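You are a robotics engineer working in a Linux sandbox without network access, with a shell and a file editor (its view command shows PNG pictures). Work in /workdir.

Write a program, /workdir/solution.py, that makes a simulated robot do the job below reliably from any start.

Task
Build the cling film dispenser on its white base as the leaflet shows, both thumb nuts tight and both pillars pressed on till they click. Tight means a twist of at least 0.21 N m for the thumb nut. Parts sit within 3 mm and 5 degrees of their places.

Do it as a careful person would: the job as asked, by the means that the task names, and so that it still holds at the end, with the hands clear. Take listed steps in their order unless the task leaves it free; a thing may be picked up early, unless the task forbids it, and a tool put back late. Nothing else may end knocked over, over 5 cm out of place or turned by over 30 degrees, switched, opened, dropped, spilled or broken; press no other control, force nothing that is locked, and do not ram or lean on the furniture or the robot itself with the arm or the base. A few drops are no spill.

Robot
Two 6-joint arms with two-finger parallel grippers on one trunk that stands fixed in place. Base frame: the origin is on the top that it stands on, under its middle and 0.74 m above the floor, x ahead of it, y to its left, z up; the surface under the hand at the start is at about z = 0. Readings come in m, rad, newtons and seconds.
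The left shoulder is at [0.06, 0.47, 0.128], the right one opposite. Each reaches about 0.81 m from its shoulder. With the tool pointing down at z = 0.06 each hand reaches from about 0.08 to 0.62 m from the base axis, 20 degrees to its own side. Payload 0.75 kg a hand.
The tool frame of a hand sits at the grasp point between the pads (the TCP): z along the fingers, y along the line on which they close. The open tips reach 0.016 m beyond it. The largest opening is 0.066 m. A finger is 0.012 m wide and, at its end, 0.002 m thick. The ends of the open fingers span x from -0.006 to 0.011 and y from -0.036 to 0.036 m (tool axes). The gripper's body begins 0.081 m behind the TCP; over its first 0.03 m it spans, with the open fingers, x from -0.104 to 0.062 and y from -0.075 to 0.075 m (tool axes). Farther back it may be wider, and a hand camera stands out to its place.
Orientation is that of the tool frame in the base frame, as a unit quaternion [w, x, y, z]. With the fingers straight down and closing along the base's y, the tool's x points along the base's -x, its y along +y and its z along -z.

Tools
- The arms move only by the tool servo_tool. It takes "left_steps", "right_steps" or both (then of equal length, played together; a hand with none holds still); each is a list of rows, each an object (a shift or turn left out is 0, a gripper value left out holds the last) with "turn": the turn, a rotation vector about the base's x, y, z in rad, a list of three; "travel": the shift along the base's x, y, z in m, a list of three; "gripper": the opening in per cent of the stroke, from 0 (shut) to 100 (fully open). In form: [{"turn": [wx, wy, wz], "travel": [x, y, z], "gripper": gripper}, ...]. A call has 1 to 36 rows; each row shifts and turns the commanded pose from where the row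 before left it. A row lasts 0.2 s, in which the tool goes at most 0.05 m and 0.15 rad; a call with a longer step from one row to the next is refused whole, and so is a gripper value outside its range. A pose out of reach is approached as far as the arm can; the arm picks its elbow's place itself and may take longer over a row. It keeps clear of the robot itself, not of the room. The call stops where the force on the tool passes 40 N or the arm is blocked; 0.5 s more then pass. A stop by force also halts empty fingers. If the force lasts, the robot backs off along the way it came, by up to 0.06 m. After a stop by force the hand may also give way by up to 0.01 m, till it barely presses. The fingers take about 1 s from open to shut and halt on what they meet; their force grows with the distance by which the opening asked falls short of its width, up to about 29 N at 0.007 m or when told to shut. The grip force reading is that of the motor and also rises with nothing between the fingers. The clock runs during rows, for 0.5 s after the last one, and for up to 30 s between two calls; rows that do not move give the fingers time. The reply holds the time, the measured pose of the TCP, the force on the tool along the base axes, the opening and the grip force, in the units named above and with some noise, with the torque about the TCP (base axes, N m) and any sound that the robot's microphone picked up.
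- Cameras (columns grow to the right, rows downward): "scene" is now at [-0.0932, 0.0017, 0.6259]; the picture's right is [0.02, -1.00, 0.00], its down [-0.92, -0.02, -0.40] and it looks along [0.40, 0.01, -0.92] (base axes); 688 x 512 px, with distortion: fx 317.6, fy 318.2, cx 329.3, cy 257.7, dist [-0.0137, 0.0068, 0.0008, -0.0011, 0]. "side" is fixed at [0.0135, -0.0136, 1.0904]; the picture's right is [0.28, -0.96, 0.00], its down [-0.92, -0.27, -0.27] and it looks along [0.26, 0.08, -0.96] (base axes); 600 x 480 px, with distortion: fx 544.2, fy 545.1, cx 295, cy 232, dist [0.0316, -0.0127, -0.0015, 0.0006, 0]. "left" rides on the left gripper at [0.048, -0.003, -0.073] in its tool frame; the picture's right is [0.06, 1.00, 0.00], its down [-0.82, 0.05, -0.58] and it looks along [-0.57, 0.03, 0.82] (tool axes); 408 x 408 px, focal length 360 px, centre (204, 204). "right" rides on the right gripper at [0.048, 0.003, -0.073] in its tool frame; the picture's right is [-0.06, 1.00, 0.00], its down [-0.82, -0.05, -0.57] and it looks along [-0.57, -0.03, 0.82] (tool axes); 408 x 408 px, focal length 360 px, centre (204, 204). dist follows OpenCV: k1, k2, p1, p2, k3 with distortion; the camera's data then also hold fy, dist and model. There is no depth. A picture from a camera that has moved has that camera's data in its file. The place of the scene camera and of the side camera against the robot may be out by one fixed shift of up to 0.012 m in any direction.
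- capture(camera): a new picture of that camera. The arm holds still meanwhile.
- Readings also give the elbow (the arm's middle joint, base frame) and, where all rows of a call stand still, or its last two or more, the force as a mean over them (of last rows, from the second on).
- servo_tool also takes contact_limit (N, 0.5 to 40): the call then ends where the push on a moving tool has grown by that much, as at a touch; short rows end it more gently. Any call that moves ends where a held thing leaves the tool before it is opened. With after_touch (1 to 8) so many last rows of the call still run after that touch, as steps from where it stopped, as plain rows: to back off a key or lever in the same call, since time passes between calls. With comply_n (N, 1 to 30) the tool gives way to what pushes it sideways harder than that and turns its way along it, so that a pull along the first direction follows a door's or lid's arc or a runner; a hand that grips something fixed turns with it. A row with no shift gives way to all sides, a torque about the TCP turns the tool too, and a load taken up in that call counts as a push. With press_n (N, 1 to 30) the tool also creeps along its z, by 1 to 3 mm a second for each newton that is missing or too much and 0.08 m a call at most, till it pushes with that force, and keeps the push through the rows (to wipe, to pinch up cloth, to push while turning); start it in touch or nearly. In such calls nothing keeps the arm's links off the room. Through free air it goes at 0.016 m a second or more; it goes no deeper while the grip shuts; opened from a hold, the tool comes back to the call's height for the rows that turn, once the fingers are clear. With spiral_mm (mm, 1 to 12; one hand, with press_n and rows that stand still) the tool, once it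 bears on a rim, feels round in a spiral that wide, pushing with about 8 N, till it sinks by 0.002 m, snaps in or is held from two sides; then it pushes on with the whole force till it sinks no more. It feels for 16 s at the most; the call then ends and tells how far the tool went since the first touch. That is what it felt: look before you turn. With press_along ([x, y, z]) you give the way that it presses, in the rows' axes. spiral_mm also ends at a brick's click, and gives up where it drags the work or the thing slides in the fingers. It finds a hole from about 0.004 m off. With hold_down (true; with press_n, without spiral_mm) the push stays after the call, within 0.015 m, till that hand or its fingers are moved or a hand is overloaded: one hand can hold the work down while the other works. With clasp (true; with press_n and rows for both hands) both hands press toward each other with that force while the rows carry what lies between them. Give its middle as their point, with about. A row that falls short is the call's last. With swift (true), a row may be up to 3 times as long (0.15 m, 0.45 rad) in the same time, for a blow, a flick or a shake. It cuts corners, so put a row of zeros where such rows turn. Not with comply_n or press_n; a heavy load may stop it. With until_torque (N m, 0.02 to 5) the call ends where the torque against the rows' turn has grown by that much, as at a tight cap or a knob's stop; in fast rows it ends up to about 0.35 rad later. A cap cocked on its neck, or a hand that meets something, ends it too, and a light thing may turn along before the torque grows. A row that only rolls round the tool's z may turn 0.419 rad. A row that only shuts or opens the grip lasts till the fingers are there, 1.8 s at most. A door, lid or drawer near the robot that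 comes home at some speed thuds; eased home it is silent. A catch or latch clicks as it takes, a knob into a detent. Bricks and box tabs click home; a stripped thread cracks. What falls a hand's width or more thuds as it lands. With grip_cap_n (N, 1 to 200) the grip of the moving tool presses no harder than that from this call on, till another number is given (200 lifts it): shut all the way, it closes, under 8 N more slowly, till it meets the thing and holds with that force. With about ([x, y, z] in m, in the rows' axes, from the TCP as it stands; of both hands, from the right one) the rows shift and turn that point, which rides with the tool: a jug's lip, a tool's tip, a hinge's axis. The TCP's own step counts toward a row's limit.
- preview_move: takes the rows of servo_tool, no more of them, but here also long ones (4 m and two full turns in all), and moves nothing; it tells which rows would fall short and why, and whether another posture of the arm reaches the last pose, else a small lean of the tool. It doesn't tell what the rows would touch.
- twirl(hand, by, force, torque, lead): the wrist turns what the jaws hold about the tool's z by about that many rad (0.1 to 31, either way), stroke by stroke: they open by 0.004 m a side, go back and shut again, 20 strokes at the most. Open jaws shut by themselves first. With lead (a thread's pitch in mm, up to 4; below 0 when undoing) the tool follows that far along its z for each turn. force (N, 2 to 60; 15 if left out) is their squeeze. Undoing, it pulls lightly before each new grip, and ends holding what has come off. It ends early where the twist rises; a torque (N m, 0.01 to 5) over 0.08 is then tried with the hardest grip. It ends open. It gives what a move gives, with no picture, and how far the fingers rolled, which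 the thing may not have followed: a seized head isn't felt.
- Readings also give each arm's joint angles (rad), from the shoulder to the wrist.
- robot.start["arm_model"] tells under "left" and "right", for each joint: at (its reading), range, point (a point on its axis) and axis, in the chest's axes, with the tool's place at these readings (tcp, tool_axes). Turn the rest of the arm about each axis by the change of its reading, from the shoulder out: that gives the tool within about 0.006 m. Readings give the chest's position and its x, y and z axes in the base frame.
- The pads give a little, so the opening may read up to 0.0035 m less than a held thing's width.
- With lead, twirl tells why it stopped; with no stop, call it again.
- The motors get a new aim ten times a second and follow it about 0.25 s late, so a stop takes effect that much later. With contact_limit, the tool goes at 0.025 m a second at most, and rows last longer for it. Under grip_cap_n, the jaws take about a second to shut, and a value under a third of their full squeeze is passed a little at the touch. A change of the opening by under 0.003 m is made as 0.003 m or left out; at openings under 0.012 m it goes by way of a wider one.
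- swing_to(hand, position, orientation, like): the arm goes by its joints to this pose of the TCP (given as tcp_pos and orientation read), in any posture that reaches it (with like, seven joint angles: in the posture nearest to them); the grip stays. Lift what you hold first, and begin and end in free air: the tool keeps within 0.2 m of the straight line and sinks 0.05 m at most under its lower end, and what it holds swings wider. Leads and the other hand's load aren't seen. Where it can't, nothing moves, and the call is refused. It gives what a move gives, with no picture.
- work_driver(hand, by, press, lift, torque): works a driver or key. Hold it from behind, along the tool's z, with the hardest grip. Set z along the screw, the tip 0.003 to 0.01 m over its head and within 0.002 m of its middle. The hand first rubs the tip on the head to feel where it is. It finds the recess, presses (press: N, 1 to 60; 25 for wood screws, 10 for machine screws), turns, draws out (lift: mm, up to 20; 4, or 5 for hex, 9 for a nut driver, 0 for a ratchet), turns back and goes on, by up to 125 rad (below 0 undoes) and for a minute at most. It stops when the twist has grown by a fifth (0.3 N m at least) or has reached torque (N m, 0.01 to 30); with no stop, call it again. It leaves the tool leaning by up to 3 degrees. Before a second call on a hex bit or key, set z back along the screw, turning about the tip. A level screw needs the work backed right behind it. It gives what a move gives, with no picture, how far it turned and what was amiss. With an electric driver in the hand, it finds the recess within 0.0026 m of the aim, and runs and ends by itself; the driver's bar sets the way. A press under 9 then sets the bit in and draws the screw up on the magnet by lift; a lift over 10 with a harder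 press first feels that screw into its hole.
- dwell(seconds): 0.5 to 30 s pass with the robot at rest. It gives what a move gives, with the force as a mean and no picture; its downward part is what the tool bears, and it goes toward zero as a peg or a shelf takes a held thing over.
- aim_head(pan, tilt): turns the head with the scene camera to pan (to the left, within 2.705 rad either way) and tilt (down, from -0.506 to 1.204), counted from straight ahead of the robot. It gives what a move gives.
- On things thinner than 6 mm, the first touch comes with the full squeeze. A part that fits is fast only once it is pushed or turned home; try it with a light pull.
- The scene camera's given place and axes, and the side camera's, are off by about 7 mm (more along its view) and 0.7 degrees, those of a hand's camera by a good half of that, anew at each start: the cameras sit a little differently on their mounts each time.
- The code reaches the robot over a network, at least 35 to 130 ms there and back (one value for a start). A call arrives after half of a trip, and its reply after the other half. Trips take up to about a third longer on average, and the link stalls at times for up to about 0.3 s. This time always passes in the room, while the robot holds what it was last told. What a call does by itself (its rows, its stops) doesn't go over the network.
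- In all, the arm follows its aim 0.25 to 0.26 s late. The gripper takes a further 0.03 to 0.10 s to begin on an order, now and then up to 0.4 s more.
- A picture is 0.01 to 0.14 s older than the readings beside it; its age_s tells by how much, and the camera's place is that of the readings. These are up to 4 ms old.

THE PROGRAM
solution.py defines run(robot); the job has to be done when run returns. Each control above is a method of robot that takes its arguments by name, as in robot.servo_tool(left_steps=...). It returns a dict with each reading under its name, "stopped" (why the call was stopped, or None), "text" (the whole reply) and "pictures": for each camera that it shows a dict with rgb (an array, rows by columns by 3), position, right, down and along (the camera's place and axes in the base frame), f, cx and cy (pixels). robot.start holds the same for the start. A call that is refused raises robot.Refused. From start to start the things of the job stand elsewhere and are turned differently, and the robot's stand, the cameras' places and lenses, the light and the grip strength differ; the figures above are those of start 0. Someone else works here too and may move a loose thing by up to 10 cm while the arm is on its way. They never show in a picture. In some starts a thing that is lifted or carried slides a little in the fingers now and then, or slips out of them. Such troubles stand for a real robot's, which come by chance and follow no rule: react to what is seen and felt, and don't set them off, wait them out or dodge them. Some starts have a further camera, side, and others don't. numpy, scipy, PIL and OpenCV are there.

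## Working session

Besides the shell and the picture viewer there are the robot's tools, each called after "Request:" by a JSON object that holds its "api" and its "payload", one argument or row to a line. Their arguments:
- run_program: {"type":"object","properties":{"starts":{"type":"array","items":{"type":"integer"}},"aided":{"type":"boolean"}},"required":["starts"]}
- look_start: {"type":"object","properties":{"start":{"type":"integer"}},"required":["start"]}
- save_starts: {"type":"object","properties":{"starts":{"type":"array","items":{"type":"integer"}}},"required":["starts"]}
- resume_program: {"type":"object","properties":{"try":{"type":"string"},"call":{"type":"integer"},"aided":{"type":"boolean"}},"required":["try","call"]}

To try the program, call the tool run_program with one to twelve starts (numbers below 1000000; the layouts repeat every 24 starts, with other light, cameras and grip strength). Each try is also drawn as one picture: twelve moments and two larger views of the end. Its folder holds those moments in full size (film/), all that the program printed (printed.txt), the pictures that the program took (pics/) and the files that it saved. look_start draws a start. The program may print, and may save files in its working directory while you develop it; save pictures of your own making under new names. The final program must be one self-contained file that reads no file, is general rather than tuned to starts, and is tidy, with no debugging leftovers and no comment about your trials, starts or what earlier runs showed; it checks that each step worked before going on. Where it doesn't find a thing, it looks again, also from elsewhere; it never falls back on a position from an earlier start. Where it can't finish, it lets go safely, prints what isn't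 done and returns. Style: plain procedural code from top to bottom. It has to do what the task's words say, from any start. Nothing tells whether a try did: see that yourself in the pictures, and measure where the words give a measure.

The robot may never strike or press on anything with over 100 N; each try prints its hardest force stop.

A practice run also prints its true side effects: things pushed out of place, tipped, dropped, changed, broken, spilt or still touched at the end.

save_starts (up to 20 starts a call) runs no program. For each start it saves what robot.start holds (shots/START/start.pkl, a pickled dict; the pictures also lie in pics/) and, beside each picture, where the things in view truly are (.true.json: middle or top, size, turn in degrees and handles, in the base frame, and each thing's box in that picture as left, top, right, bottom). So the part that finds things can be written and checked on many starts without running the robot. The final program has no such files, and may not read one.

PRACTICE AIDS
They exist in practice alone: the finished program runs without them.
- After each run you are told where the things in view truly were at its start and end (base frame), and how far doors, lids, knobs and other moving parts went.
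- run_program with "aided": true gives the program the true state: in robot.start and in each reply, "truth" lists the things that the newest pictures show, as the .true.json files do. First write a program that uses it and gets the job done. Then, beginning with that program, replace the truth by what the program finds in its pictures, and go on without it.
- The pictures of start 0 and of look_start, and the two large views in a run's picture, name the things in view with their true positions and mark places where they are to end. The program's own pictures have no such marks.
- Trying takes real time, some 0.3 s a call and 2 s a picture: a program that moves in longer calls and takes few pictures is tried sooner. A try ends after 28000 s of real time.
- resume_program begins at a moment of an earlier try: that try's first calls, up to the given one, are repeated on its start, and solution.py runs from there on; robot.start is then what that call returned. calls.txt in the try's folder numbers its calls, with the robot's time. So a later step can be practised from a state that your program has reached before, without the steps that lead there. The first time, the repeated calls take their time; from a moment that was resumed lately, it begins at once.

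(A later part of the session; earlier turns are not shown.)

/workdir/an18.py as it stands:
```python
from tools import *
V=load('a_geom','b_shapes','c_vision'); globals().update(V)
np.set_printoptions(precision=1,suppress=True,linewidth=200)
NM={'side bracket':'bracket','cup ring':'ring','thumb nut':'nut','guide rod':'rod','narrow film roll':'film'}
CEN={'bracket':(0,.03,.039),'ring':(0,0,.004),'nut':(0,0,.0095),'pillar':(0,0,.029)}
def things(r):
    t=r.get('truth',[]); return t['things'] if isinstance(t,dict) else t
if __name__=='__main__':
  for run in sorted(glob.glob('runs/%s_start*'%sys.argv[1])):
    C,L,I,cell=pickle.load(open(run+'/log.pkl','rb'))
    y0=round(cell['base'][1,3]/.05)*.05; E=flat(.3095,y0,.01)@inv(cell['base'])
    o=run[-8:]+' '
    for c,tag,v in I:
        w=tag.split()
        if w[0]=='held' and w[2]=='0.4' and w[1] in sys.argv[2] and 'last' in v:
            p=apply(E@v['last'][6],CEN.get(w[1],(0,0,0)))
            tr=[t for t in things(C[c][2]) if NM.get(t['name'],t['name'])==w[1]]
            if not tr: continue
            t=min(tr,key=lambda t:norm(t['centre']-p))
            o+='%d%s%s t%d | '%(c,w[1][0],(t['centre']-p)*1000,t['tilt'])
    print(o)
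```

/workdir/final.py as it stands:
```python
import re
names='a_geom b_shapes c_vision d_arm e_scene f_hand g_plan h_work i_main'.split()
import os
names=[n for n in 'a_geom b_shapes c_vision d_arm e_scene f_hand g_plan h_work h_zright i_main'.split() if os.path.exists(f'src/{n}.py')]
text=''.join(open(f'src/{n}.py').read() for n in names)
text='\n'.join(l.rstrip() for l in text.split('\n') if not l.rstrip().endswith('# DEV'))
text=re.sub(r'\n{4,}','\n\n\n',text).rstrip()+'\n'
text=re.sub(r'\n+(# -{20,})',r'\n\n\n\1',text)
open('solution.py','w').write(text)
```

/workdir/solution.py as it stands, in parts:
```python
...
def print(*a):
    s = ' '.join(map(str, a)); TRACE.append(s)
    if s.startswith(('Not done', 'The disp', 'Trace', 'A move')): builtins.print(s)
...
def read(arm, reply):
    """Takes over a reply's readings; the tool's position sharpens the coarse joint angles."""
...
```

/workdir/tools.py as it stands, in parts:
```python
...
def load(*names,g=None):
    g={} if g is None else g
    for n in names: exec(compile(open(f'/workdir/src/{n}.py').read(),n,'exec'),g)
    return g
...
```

View /workdir/runs/032_start126/film.png

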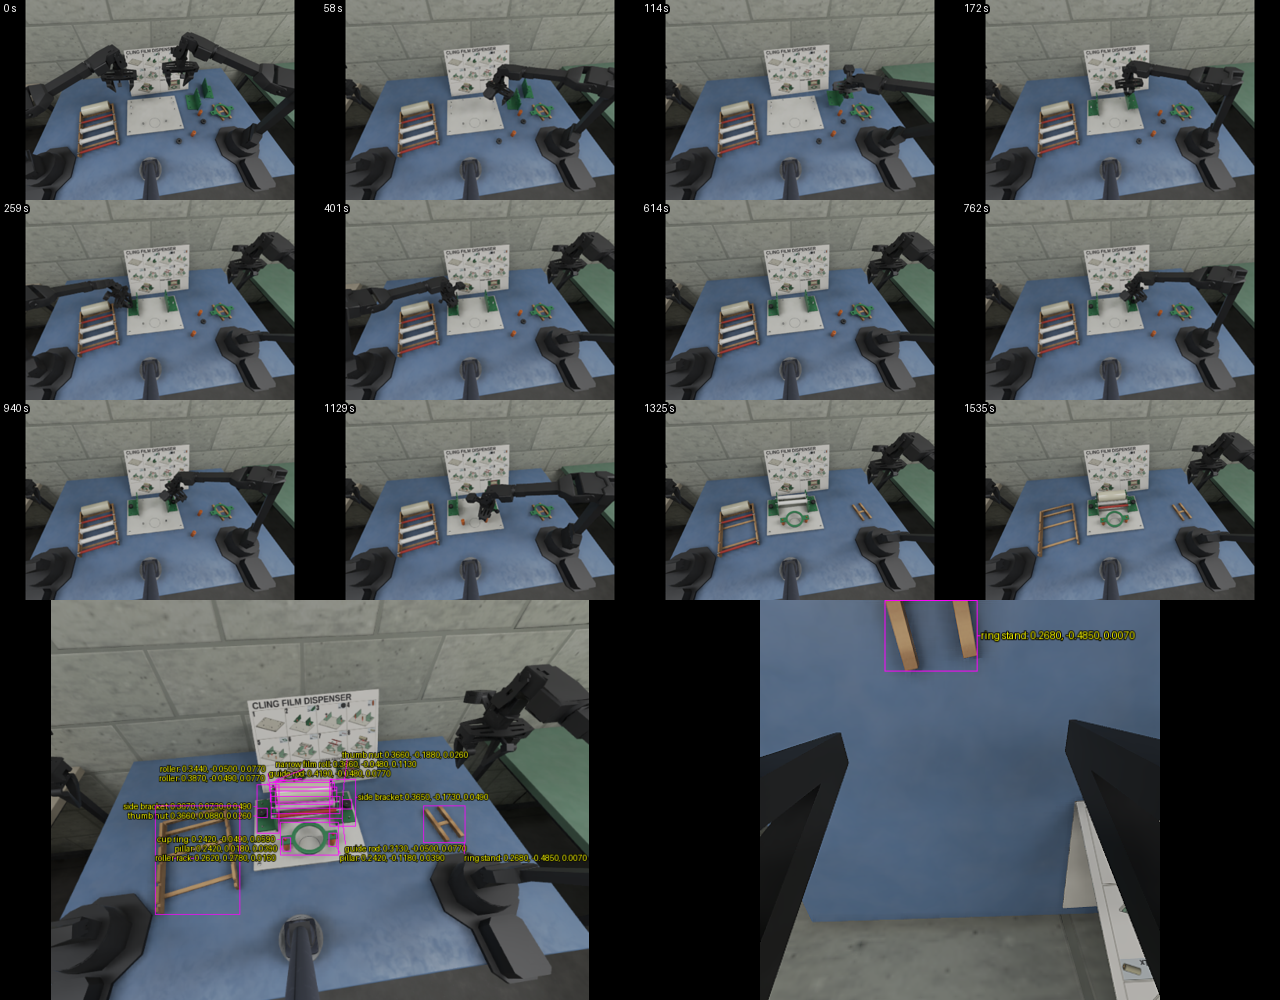

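```bash
cd /workdir && cat an29.py; python an29.py 032 | tail -30; grep -n -B32 -A25 "CARRY FAILED" runs/032_start125/trace.txt | cut -c1-220; grep -n -B6 -A3 "NOT BUILT" runs/032_start117/trace.txt | cut -c1-200 | tail -30
```

```text
from an18 import *
np.set_printoptions(precision=1)
for run in sorted(glob.glob('runs/%s_start*'%sys.argv[1])):
    C,L,I,cell=pickle.load(open(run+'/log.pkl','rb'))
    tw=[l for l in open(run+'/trace.txt') if l.startswith(('   load','Done','  seated nut'))]
    o=[];cur=[]
    for l in tw:
        if l.startswith('   load'): cur.append(float(l.split('[')[1].split(']')[0].split()[2]))
        elif cur and l.startswith('Done'): o.append('%.2f(n=%d)'%(max(cur),len(cur))); cur=[]
    st=[int(l.split()[1]) for l in open(run+'/trace.txt') if l.startswith('   stroke')]
    print(run[-8:],'twist',o,'strokes',[a for a,b in zip(st,st[1:]+[0]) if b==0])
start115 twist ['0.40(n=15)', '0.43(n=9)'] strokes [34, 34]
start116 twist ['0.44(n=3)', '0.43(n=6)'] strokes [34, 35]
start117 twist ['0.46(n=13)', '0.43(n=10)'] strokes [35, 34]
start118 twist ['0.49(n=5)', '0.44(n=10)'] strokes [34, 34]
start119 twist ['0.45(n=23)', '0.45(n=16)'] strokes [35, 34]
start120 twist ['0.47(n=12)', '0.43(n=5)'] strokes [35, 34]
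start121 twist ['0.43(n=6)', '0.41(n=11)'] strokes [34, 34]
start122 twist ['0.45(n=5)', '0.44(n=11)'] strokes [34, 34]
start123 twist ['0.43(n=5)', '0.43(n=4)'] strokes [34, 34]
start124 twist ['0.44(n=6)', '0.43(n=7)'] strokes [34, 34]
start125 twist ['0.44(n=2)', '0.48(n=16)'] strokes [34, 34]
start126 twist ['0.44(n=16)', '0.44(n=14)'] strokes [35, 34]
33-carry left bracket cost 1.0  lean 10.0 q [ 1.11  0.62  1.15 -0.17  1.29  1.15] [ 0.89  0.3   1.67 -0.16  1.05  0.96] 62
34-  locate bracket 0.98 [ 0.47 -0.32 -0.23] [ 0.07  0.09 -0.18] sd [0.14 0.07 0.22]
35-  gripped bracket w 5.5 [ 0.42 -0.21  1.33] [-0.21 -0.23 -0.06]
36-   fit_held bracket 0.7 0.91 [ 0.53 -0.03 -0.04] [-0.29  0.26 -0.2 ] w 5.5
37-   fit_held bracket 0.4 0.93 [0.04 0.03 0.04] [ 0.1  -0.05  0.02] w 5.5
38-   fit_held bracket 4 0.93 [0.29 0.06 0.11] [ 0.1  -0.26  0.09] w 5.5
39-  base left 0.75 [-0.07 -0.03  0.12] [ 0.02 -0.02 -0.02]
40-   lower 19.6 [ 0.6  -2.6  22.02] [-0.45 -0.06 -0.05]
41-   lower 13.9 [ 0.04 -5.09 19.64] [-0.83 -0.74 -0.53]
42-   fit_held bracket 0.4 0.90 [ 0.21  0.04 -0.15] [-0.43  0.2  -0.01] w 5.7
43-   fit_held bracket 4 0.89 [ 0.26  0.02 -0.18] [-0.45  0.19 -0.02] w 5.7
44-  base left 0.82 [-0.21  0.05 -0.15] [-0.02 -0.03  0.04]
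45-   lower 19.6 [ 0.49 -0.62 20.3 ] [-0.23  0.07  0.29]
46-   lower 13.9 [-0.54  0.67 13.88] [0.01 0.2  0.11]
47-   lower 8.3 [ 0.63 -0.41  9.63] [-0.25 -0.    0.15]
48-   lower 2.6 [-0.57 -0.34  3.05] [-0.07  0.03  0.16]
49-   lower -3.0 [-0.48 -0.18  0.04] [-0.23 -0.16  0.11]
50-   fit_held bracket 0.4 0.87 [ 0.16 -0.01  0.09] [-0.19  0.2   0.08] w 5.7
51-   fit_held bracket 4 0.89 [-0.43  0.07  0.65] [-0.32 -0.02  0.14] w 5.7
52-  at bottom True [-0.66 -0.26 -0.05] [-0.04  0.04  0.03]
53-  level 0.95 loose 0.97 [ 1.03  0.25 -2.26]
54-  seated bracket 0.95 [-0.39 -0.39 -0.15] [-0.01  0.03  0.22]
55-Done: left side bracket
56-survey rin(284,-386,98;0.0) bra(453,-348,159;0.1) pil(264,-170,0;0.3) pil(266,-224,0;0.3) nut(179,-193,0;0.2) nut(198,-249,-1;0.2) rod(464,387,103;0.1) rod(296,347,103;0.2) fil(536,406,104;0.2) rol(349,361,103;0.2) ro
57-carry right bracket cost 0.2  lean 0.0 q [0.3  0.24 1.78 0.04 1.1  0.67] [0.94 0.63 1.11 0.04 1.38 0.94] 98
58-  locate bracket 0.99 [-0.5   2.02 -0.1 ] [ 0.03  0.31 -0.21] sd [0.16 0.14 0.32]
59-  gripped bracket w 5.5 [-0.33  0.21  0.31] [0.22 0.32 0.05]
60-   fit_held bracket 0.7 0.93 [-0.85  0.23  0.47] [0.18 0.18 0.32] w 5.5
61-   fit_held bracket 0.4 0.47 [-0.2  -0.05 -0.  ] [-0.05 -0.21  0.41] w 5.7
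62-   fit_held bracket 4 0.94 [-19.06  -0.2    6.72] [ 0.02 17.17  0.36] w 5.7
63-SLID 110
64-  base right 0.00 [0. 0. 0.] [0. 0. 0.]
65:CARRY FAILED taken holding 110
66-   lower 29.6 [-0.87 -0.32 28.66] [-0.14  0.15 -0.01]
67-   lower 24.1 [-2.24 -0.22 24.13] [0.12 0.15 0.08]
68-   lower 18.7 [-0.54  0.11 19.44] [ 0.14 -0.23 -0.21]
69-   lower 13.3 [-2.34 -0.84 12.01] [ 0.17  0.01 -0.02]
70-   lower 7.9 [-0.88 -0.32  9.65] [ 0.22 -0.13 -0.02]
71-   lower 2.4 [-1.28 -0.37  4.59] [ 0.15 -0.29  0.1 ]
72-   lower -3.0 [-0.55  0.27  4.4 ] [ 0.39 -0.67 -0.06]
73-   options [(1.9, 0.1, 0), (1.04, 0.2, 90), (0.96, 0.24, 75), (0.86, 0.31, 58)]
74-  look over bracket [ 0.45 -0.35] [(array([ 473.35, -355.45,   -0.01]), 159, np.False_, 0.1)] 125
75-NOT BUILT  126
76-survey rin(284,-386,98;0.0) bra(473,-356,159;0.1) pil(264,-170,0;0.3) pil(266,-224,0;0.3) nut(179,-193,0;0.2) nut(198,-249,-1;0.2) rod(464,387,103;0.1) rod(296,347,103;0.2) fil(535,406,103;0.2) rol(349,361,103;0.2) ro
77-carry right bracket cost 0.9  lean -10.0 q [ 0.33  0.22  1.83 -0.1   0.95  0.77] [ 1.    0.55  1.25 -0.12  1.23  1.04] 127
78-  locate bracket 0.99 [-0.36  1.65 -0.31] [ 0.12  0.38 -0.07] sd [0.15 0.1  0.26]
79-  gripped bracket w 5.5 [ 0.18 -0.32 -0.5 ] [ 0.07  0.02 -0.06]
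80-   fit_held bracket 0.7 0.93 [-0.1   0.26  0.51] [0.06 0.23 0.1 ] w 5.5
81-   fit_held bracket 0.4 0.70 [-0.01 -0.04  0.15] [-0.1  -0.02  0.07] w 5.5
82-   fit_held bracket 4 0.89 [-0.57 -0.35  3.17] [ 0.64 -0.39 -0.11] w 5.5
83-SLID 137
84-  base right 0.91 [-0.42  0.42  0.47] [ 0.01 -0.08 -0.03]
85-   lower 19.6 [ 0.67 -0.98 17.73] [-0.07  0.04 -0.31]
86-   lower 13.9 [-0.24 -0.39 12.39] [-0.13 -0.03  0.1 ]
87-   lower 8.3 [ 0.3  -1.34  6.61] [-0.17  0.06 -0.24]
88-   lower 2.6 [ 0.72 -0.18  1.55] [-0.18  0.09 -0.02]
89-   lower -3.0 [ 0.07 -0.49 -2.96] [-0.05 -0.22 -0.05]
90-   fit_held bracket 0.4 0.84 [ 0.14  0.06 -0.62] [0.48 0.3  0.1 ] w 5.7
25-  base right 0.50 [-0.24 -0.21 -0.79] [0.11 0.1  0.08]
26-   lower 0.5 [0.72 1.14 1.09] [ 0.17 -0.16  0.26]
27-   lower -3.0 [1.39 0.94 0.21] [ 0.22 -0.21  0.23]
28-   fit_held bracket 0.4 0.94 [0.13 0.02 0.19] [ 0.23  0.24 -0.05] w 5.7
29-   fit_held bracket 4 0.94 [0.07 0.03 0.15] [ 0.25  0.31 -0.05] w 5.7
30-  at bottom True [1.26 0.97 0.02] [-0.01  0.03  0.29]
31:NOT BUILT relay 64
32-survey rin(243,-418,75;0.1) bra(408,-334,-142;0.1) pil(143,-179,0;0.3) pil(149,-55,0;0.3) nut(65,-158,0;0.1) nut(101,-51,3;0.1) rod(484,339,77;0.1) rod(315,374,78;0.2) fil(555,322,75;0.3) rol(368,3
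33-carry left bracket cost 0.6  lean 0.0 q [1.02 0.65 1.06 0.05 1.41 1.1 ] [0.8  0.36 1.56 0.05 1.21 0.88] 65
34-  locate bracket 0.99 [ 1.32  1.   -0.02] [0.24 0.23 0.49] sd [0.2  0.11 0.28]
--
375-   lower -3.0 [ 0.9   1.28 -0.58] [ 0.06 -0.08 -0.15]
376-   fit_held film 0.4 0.98 [ 0.   -0.02 -0.26] [-0.   -0.12 -0.02] w 59.5
377-   fit_held film 4 0.98 [ 0.   -0.03 -0.28] [-0.   -0.12 -0.03] w 59.5
378-  at bottom True [ 0.89  1.29 -0.31] [-0.06 -0.09 -0.13]
379-  level 1.00 loose 1.00 [0.9  1.8  0.26]
380-  seated film 1.00 [0.92 1.75 0.03] [-0.01  0.   -0.03]
381:NOT BUILT  733
382-survey 
383-carry left film cost 0.8  lean 10.0 q [ 0.88  0.48  1.26  0.17  1.26 -0.64] [ 0.88  0.48  1.25  0.17  1.26 -0.64] 734
384-  locate film 0.97 [ 0.66 -0.59  0.04] [-0.06 -0.01 -0.23] sd [0.73 0.38 0.34]
```

```bash
cd /workdir && grep -n -B14 -A22 "STOPPED the held\|STOPPED.*left the tool" runs/032_start125/trace.txt | cut -c1-200; sed -n 383,410p runs/032_start117/trace.txt | cut -c1-200
```

```text
145-   stroke 21 True [0.65 0.09 1.81] -0.001 [0.08, 0.03, 0.0] 0.0276
146-   stroke 22 True [0.9  0.28 0.32] -0.003 [0.16, -0.03, 0.01] 0.0276
147-   stroke 23 True [ 0.94  0.02 -1.22] -0.007 [0.04, 0.1, 0.08] 0.0278
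148-   stroke 24 True [ 1.04  0.32 -0.76] -0.003 [0.1, 0.3, 0.08] 0.0278
149-   stroke 25 True [ 1.63  1.42 -0.56] 0.002 [0.25, 0.19, 0.01] 0.0278
150-   stroke 26 True [ 0.98  0.54 -0.28] -0.007 [0.04, 0.16, 0.02] 0.0281
151-   stroke 27 True [ 0.43 -0.02  0.49] -0.005 [0.21, 0.34, 0.0] 0.0283
152-   stroke 28 True [ 0.36 -0.65  0.77] -0.007 [-0.03, 0.11, 0.08] 0.0283
153-   stroke 29 True [ 0.45 -0.21  0.97] -0.001 [-0.02, 0.06, 0.05] 0.0283
154-   stroke 30 True [ 0.18 -0.31  1.1 ] -0.005 [0.04, 0.13, 0.03] 0.0281
155-   stroke 31 True [ 0.56  0.13 -1.1 ] -0.007 [0.06, 0.11, 0.04] 0.0278
156-   stroke 32 True [ 0.44 -0.58  0.46] -0.008 [0.21, 0.35, 0.05] 0.0276
157-   stroke 33 True [ 0.38 -0.46  0.66] -0.010 [0.07, 0.27, 0.02] 0.0276
158-   >> 341 servo_tool ['stopped in row 7 (left hand): the held thing left the tool; the commanded pose is now the measured one']
159:STOPPED stopped in row 7 (left hand): the held thing left the tool; the commanded pose is now the measured one
160-   stroke 34 False [ 0.62 -0.23  0.27] -0.419 [0.09, 0.14, 0.43] 0.0281
161-   load -0.017 [-0.05, -0.35, 0.18] 0.0281
162-   load -0.046 [-0.09, 0.05, 0.44] 0.0281
163-  level 0.94 loose 0.94 [ 0.49  0.17 -0.14]
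164-  seated nut 0.94 [ 0.52  0.21 -0.01] [-0.    0.    0.48]
165-Done: left thumb nut
166-survey rin(284,-386,99;0.0) pil(264,-170,0;0.3) pil(266,-224,0;0.3) nut(198,-249,0;0.2) rod(464,386,103;0.1) rod(296,347,103;0.1) fil(536,406,104;0.2) rol(349,361,103;0.2) rol(410,376,103;0.2)
167-carry right nut cost 1.7  lean 0.0 q [ 1.05 -0.05  2.39  0.04  0.79  0.01] [ 0.89  0.55  1.41  0.04  1.16 -0.42] 352
168-  locate nut 0.93 [ 1.84 -0.66 -0.04] [ 0.03 -0.03 -0.04] sd [0.14 0.16 0.29]
169-  gripped nut w 27.8 [ 0.9  -0.07  0.47] [-0.37 -0.09  0.14]
170-   fit_held nut 0.7 0.89 [-0.2  -0.22  0.23] [-0.08 -0.11  0.03] w 27.8
171-   fit_held nut 0.4 0.87 [-0.03 -0.04 -0.04] [ 0.03 -0.12 -0.03] w 27.8
172-   fit_held nut 4 0.91 [ 0.14 -0.04 -0.35] [ 0.17 -1.16 -0.1 ] w 27.8
173-  base right 0.91 [ 0.35 -0.61 -0.21] [ 0.06 -0.03  0.05]
174-   lower 13.9 [ 1.36  0.68 13.87] [ 0.34 -0.33  0.15]
175-   lower 8.5 [0.43 0.49 8.26] [ 0.27 -0.26  0.17]
176-   fit_held nut 0.4 0.91 [-0.14  0.02 -0.05] [ 0.04  0.09 -0.07] w 27.8
177-   fit_held nut 4 0.90 [-0.13  0.02 -0.09] [ 0.15  0.72 -0.12] w 27.8
178-  at bottom True [0.55 0.7  8.31] [ 0.17 -0.27  0.23]
179-   stroke 0 True [-0.22  0.24 -1.13] 0.007 [-0.05, 0.3, 0.05] 0.0283
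180-   stroke 1 True [-0.04  0.65 -1.06] 0.009 [-0.15, 0.11, 0.02] 0.0281
181-   stroke 2 True [ 0.13  0.46 -1.14] 0.006 [-0.28, 0.13, 0.04] 0.0281
carry left film cost 0.8  lean 10.0 q [ 0.88  0.48  1.26  0.17  1.26 -0.64] [ 0.88  0.48  1.25  0.17  1.26 -0.64] 734
  locate film 0.97 [ 0.66 -0.59  0.04] [-0.06 -0.01 -0.23] sd [0.73 0.38 0.34]
  locate film 1.00 [-0.62  0.52 -0.08] [ 0.24 -0.03  0.09] sd [0.14 0.34 0.24]
  gripped film w 59.8 [-0.06  0.55  0.38] [-0.02  0.01  0.13]
   fit_held film 0.7 0.95 [0.12 0.01 0.54] [ 0.03 -0.23  0.19] w 59.8
   fit_held film 0.4 0.94 [ 0.02  0.03 -0.01] [0.01 0.01 0.05] w 59.8
   fit_held film 4 0.93 [ 0.03  0.03 -0.02] [0.02 0.02 0.06] w 59.8
  base left 0.00 [0. 0. 0.] [0. 0. 0.]
   lower 8.3 [-0.99  1.05  9.31] [ 0.26  0.21 -0.01]
   lower 2.7 [-0.37  0.07  4.52] [0.02 0.07 0.11]
   lower -3.0 [0.51 0.63 0.03] [-0.09 -0.08  0.1 ]
   fit_held film 0.4 0.97 [ 0.09 -0.01  0.06] [ 0.01  0.3  -0.02] w 59.8
   fit_held film 4 0.97 [ 0.14 -0.01  0.06] [ 0.02  0.31 -0.02] w 59.8
  at bottom True [ 0.51  0.71 -0.03] [ 0.21 -0.07  0.13]
  level 1.00 loose 1.00 [0.97 1.58 0.25]
  seated film 1.00 [ 1.    1.68 -0.02] [ 0.05 -0.   -0.28]
Done: film roll
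The dispenser is built.
```

```bash
cd /workdir && python - <<'EOF'
import pickle,glob
import numpy as np
h=np.array([pickle.load(open(f,'rb'))['head pan, tilt'] for f in glob.glob('shots/*/start.pkl')])
print(len(h),h.min(0),h.max(0))
EOF
python final.py && python -m py_compile solution.py && wc -l solution.py && awk 'length>120' solution.py; grep -n "DEV\|LOG\|SHOW\|CALLS\|print(\|open(\|truth\|traceback" solution.py; python -m pyflakes solution.py 2>&1 | head; python - <<'EOF'
import ast,re,collections
src=open('/workdir/solution.py').read(); t=ast.parse(src)
names=[n.name for n in t.body if isinstance(n,ast.FunctionDef)]
for n in t.body:
    if isinstance(n,ast.Assign):
        for x in ast.walk(n.targets[0]):
            if isinstance(x,ast.Name): names.append(x.id)
use=collections.Counter(x.id for x in ast.walk(t) if isinstance(x,ast.Name) and isinstance(x.ctx,ast.Load))
print('unused',[n for n in names if not use[n]], 'dups',[n for n,c in collections.Counter(names).items() if c>1])
for f in t.body:
    if isinstance(f,ast.FunctionDef):
        st={x.id for x in ast.walk(f) if isinstance(x,ast.Name) and isinstance(x.ctx,ast.Store)}|{a.arg for a in f.args.args}
        ld={x.id for x in ast.walk(f) if isinstance(x,ast.Name) and isinstance(x.ctx,ast.Load)}
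        if st-ld-{'_'}: print(f.name,'unused locals',st-ld-{'_'})
        import builtins
        und=ld-st-set(names)-set(dir(builtins))-{'np','cv2','ConvexHull','Rotation'}-{x.name for x in ast.walk(f) if isinstance(x,ast.FunctionDef)}-{a.arg for x in ast.walk(f) if isinstance(x,(ast.FunctionDef,ast.Lambda)) for a in x.args.args}
        if und: print(f.name,'undefined',und)
EOF
```

```text
24 [-0.202  0.906] [0.087 1.161]
1567 solution.py
1566:        print('Done:', steps.pop(0)[0])
1567:    print('Not done: ' + ', '.join(step[0] for step in steps) if steps else 'The dispenser is built.')
python3.13: No module named pyflakes
unused ['run'] dups []
play undefined {'options'}
roll_wrist undefined {'options'}
```

```bash
cd /workdir && grep -l "Traceback" runs/0[23]*/trace.txt runs/0[23]*/printed.txt 2>/dev/null | head; grep -h -A12 Traceback runs/0[23]*/trace.txt | grep -i "error\|refused" | sort | uniq -c; sed -n 1440,1567p solution.py
```

```text
        if (not free or arm['reply'][arm['side'] + '_moment'][2] > 0.15) and load_nut(arm, here, last):
            play(arm, [aim_for(arm, arm['q'], 0)] * 2)
            set_fingers(arm, NUT_OPENING)
            move(arm, middle, learn=0)
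            return True
    set_fingers(arm, NUT_OPENING)
    return False


# ---------------------------------------------------------------- the job

def job_steps():
    """The leaflet's steps in their order: name, kind of part, and its seat on the base."""
    def seat(x, y, z=0.0, yaw=0):
        return flat(x * MM, y * MM, z * MM, yaw * DEG)

    sides, ends = (('left', 1), ('right', -1)), (('far', 1), ('near', -1))
    steps = [(name + ' side bracket', 'bracket', seat(STUD[0], s * (WALL_Y + 3), 0, 90 - 90 * s)) for name, s in sides]
    steps += [(name + ' thumb nut', 'nut', seat(STUD[0], s * STUD[1], 6)) for name, s in sides]
    steps += [(name + ' pillar', 'pillar', seat(PEG[0], s * PEG[1])) for name, s in sides]
    steps += [('cup ring', 'ring', seat(PEG[0], 0, 45, 90))]
    for kind in ('roller', 'rod'):
        steps += [(name + ' ' + kind, kind, seat(STUD[0] + s * SLOTS[kind], 0, 67, 90)) for name, s in ends]
    return steps + [('film roll', 'film', seat(STUD[0], 0, 103.3, 90))]


def set_up(cell):
    """Moves the hands out of the view, finds the base and the things, and calibrates both arms."""
    if not all(swing_aside(arm) for arm in cell['arms'].values()):
        return False
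    for glance in GLANCES:
        picture = scene_picture(cell, glance)
        found = find_base(picture)
        if found:
            break
    else:
        return False
    cell['base'], cell['scene_error'], cell['balance'] = found
    leaflet = find_leaflet(scene_view(cell, picture), cell['base'])
    cell['things'] = [{'kind': 'robot', 'T': np.eye(4)}, {'kind': 'base', 'T': cell['base'], 'built': True},
                      {'kind': 'leaflet', 'T': leaflet}]
    survey(cell, COUNTS)
    return all(learn_arm(cell, arm) for arm in cell['arms'].values())


def carry(cell, plan):
    """Takes the thing to the plan's end and lets it go there; false if that failed."""
    arm, thing = plan['arm'], plan['thing']
    thing.update(T=plan['start'], seen=False, carries=thing.get('carries', 0) + 1)
    taken = take(cell, arm, thing, plan['grip'])
    origin = thing['T'] @ plan['grip']
    if taken and put(cell, arm, plan['end'], DESCENT['relay' if plan['relay'] else thing['kind']]):
        if tipped(thing):
            roll_upright(arm, plan['end'])
        else:
            let_go(arm)
            thing['T'] = plan['end']
        thing['seen'] = True
        return True
    arm['shunned'].append(plan['end' if taken else 'start'] @ plan['grip'])
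    if arm['held']:
        put_back(arm, origin)
    return False


def fell_in(cell, plan):
    """Whether a thing that was lost right over its seat has dropped onto it."""
    arm, thing, seat = plan['arm'], plan['thing'], plan['end']
    if plan['relay'] or norm(gap(thing['T'], seat)[:2]) > 0.03 or not hover(arm, seat @ plan['grip']):
        return False
    seated(cell, arm, thing, seat)
    return thing['seen'] and norm(gap(thing['T'], seat)[:2]) < 3 * MM


def fasten(cell, carrier, thing, seat):
    """Tightens a nut or presses a pillar home, with the arm of that side; true once it is fast and down."""
    arm, is_nut = cell['arms']['left' if (inv(cell['base']) @ seat)[1, 3] > 0 else 'right'], thing['kind'] == 'nut'
    if arm is not carrier:
        park(carrier)
    for _ in range(3):
        fast = tighten(arm, seat) if is_nut else press(cell, arm, thing, seat)
        withdraw(arm)
        down = seated(cell, arm, thing, seat)
        thing['threaded'] = is_nut and (fast or (thing['seen'] and thing['T'][2, 3] < seat[2, 3] + 5 * MM))
        if (fast and down) or not thing['threaded']:
            break
    park(arm)
    return fast and down


def build(cell, kind, seat):
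    """Gets one part into its seat, fastens it and checks it; tries again where that fails."""
    for _ in range(10):
        survey(cell, [kind])
        plan = choose(cell, kind, seat)
        if plan is None and missing(cell, kind):
            scout(cell, kind)
            plan = choose(cell, kind, seat)
        if plan is None:
            cell['things'], cell['misses'] = [thing for thing in cell['things'] if not tipped(thing)], []
            continue
        arm, thing = plan['arm'], plan['thing']
        done = carry(cell, plan) and not plan['relay']
        withdraw(arm)
        done = done or fell_in(cell, plan)
        if kind in TIPPED and not thing['seen'] and not tipped(thing):
            look_again(cell, arm, thing)
        if done and (kind == 'nut' or (kind == 'pillar' and not arm['clicked'])):
            done = fasten(cell, arm, thing, seat)
        else:
            done = done and seated(cell, arm, thing, plan['end'])
            park(arm)
        if done:
            thing.update(T=seat, seen=True, built=True)
            return True
        if thing.get('threaded'):
            break
    return False


def run(robot):
    cell = {'robot': robot, 'arms': {side: make_arm(robot, side) for side in ('left', 'right')},
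            'head': robot.start['head pan, tilt'], 'glance': GLANCES[0], 'misses': []}
    steps = job_steps()
    ready = set_up(cell)
    while ready and steps and build(cell, steps[0][1], cell['base'] @ steps[0][2]):
        print('Done:', steps.pop(0)[0])
    print('Not done: ' + ', '.join(step[0] for step in steps) if steps else 'The dispenser is built.')
```

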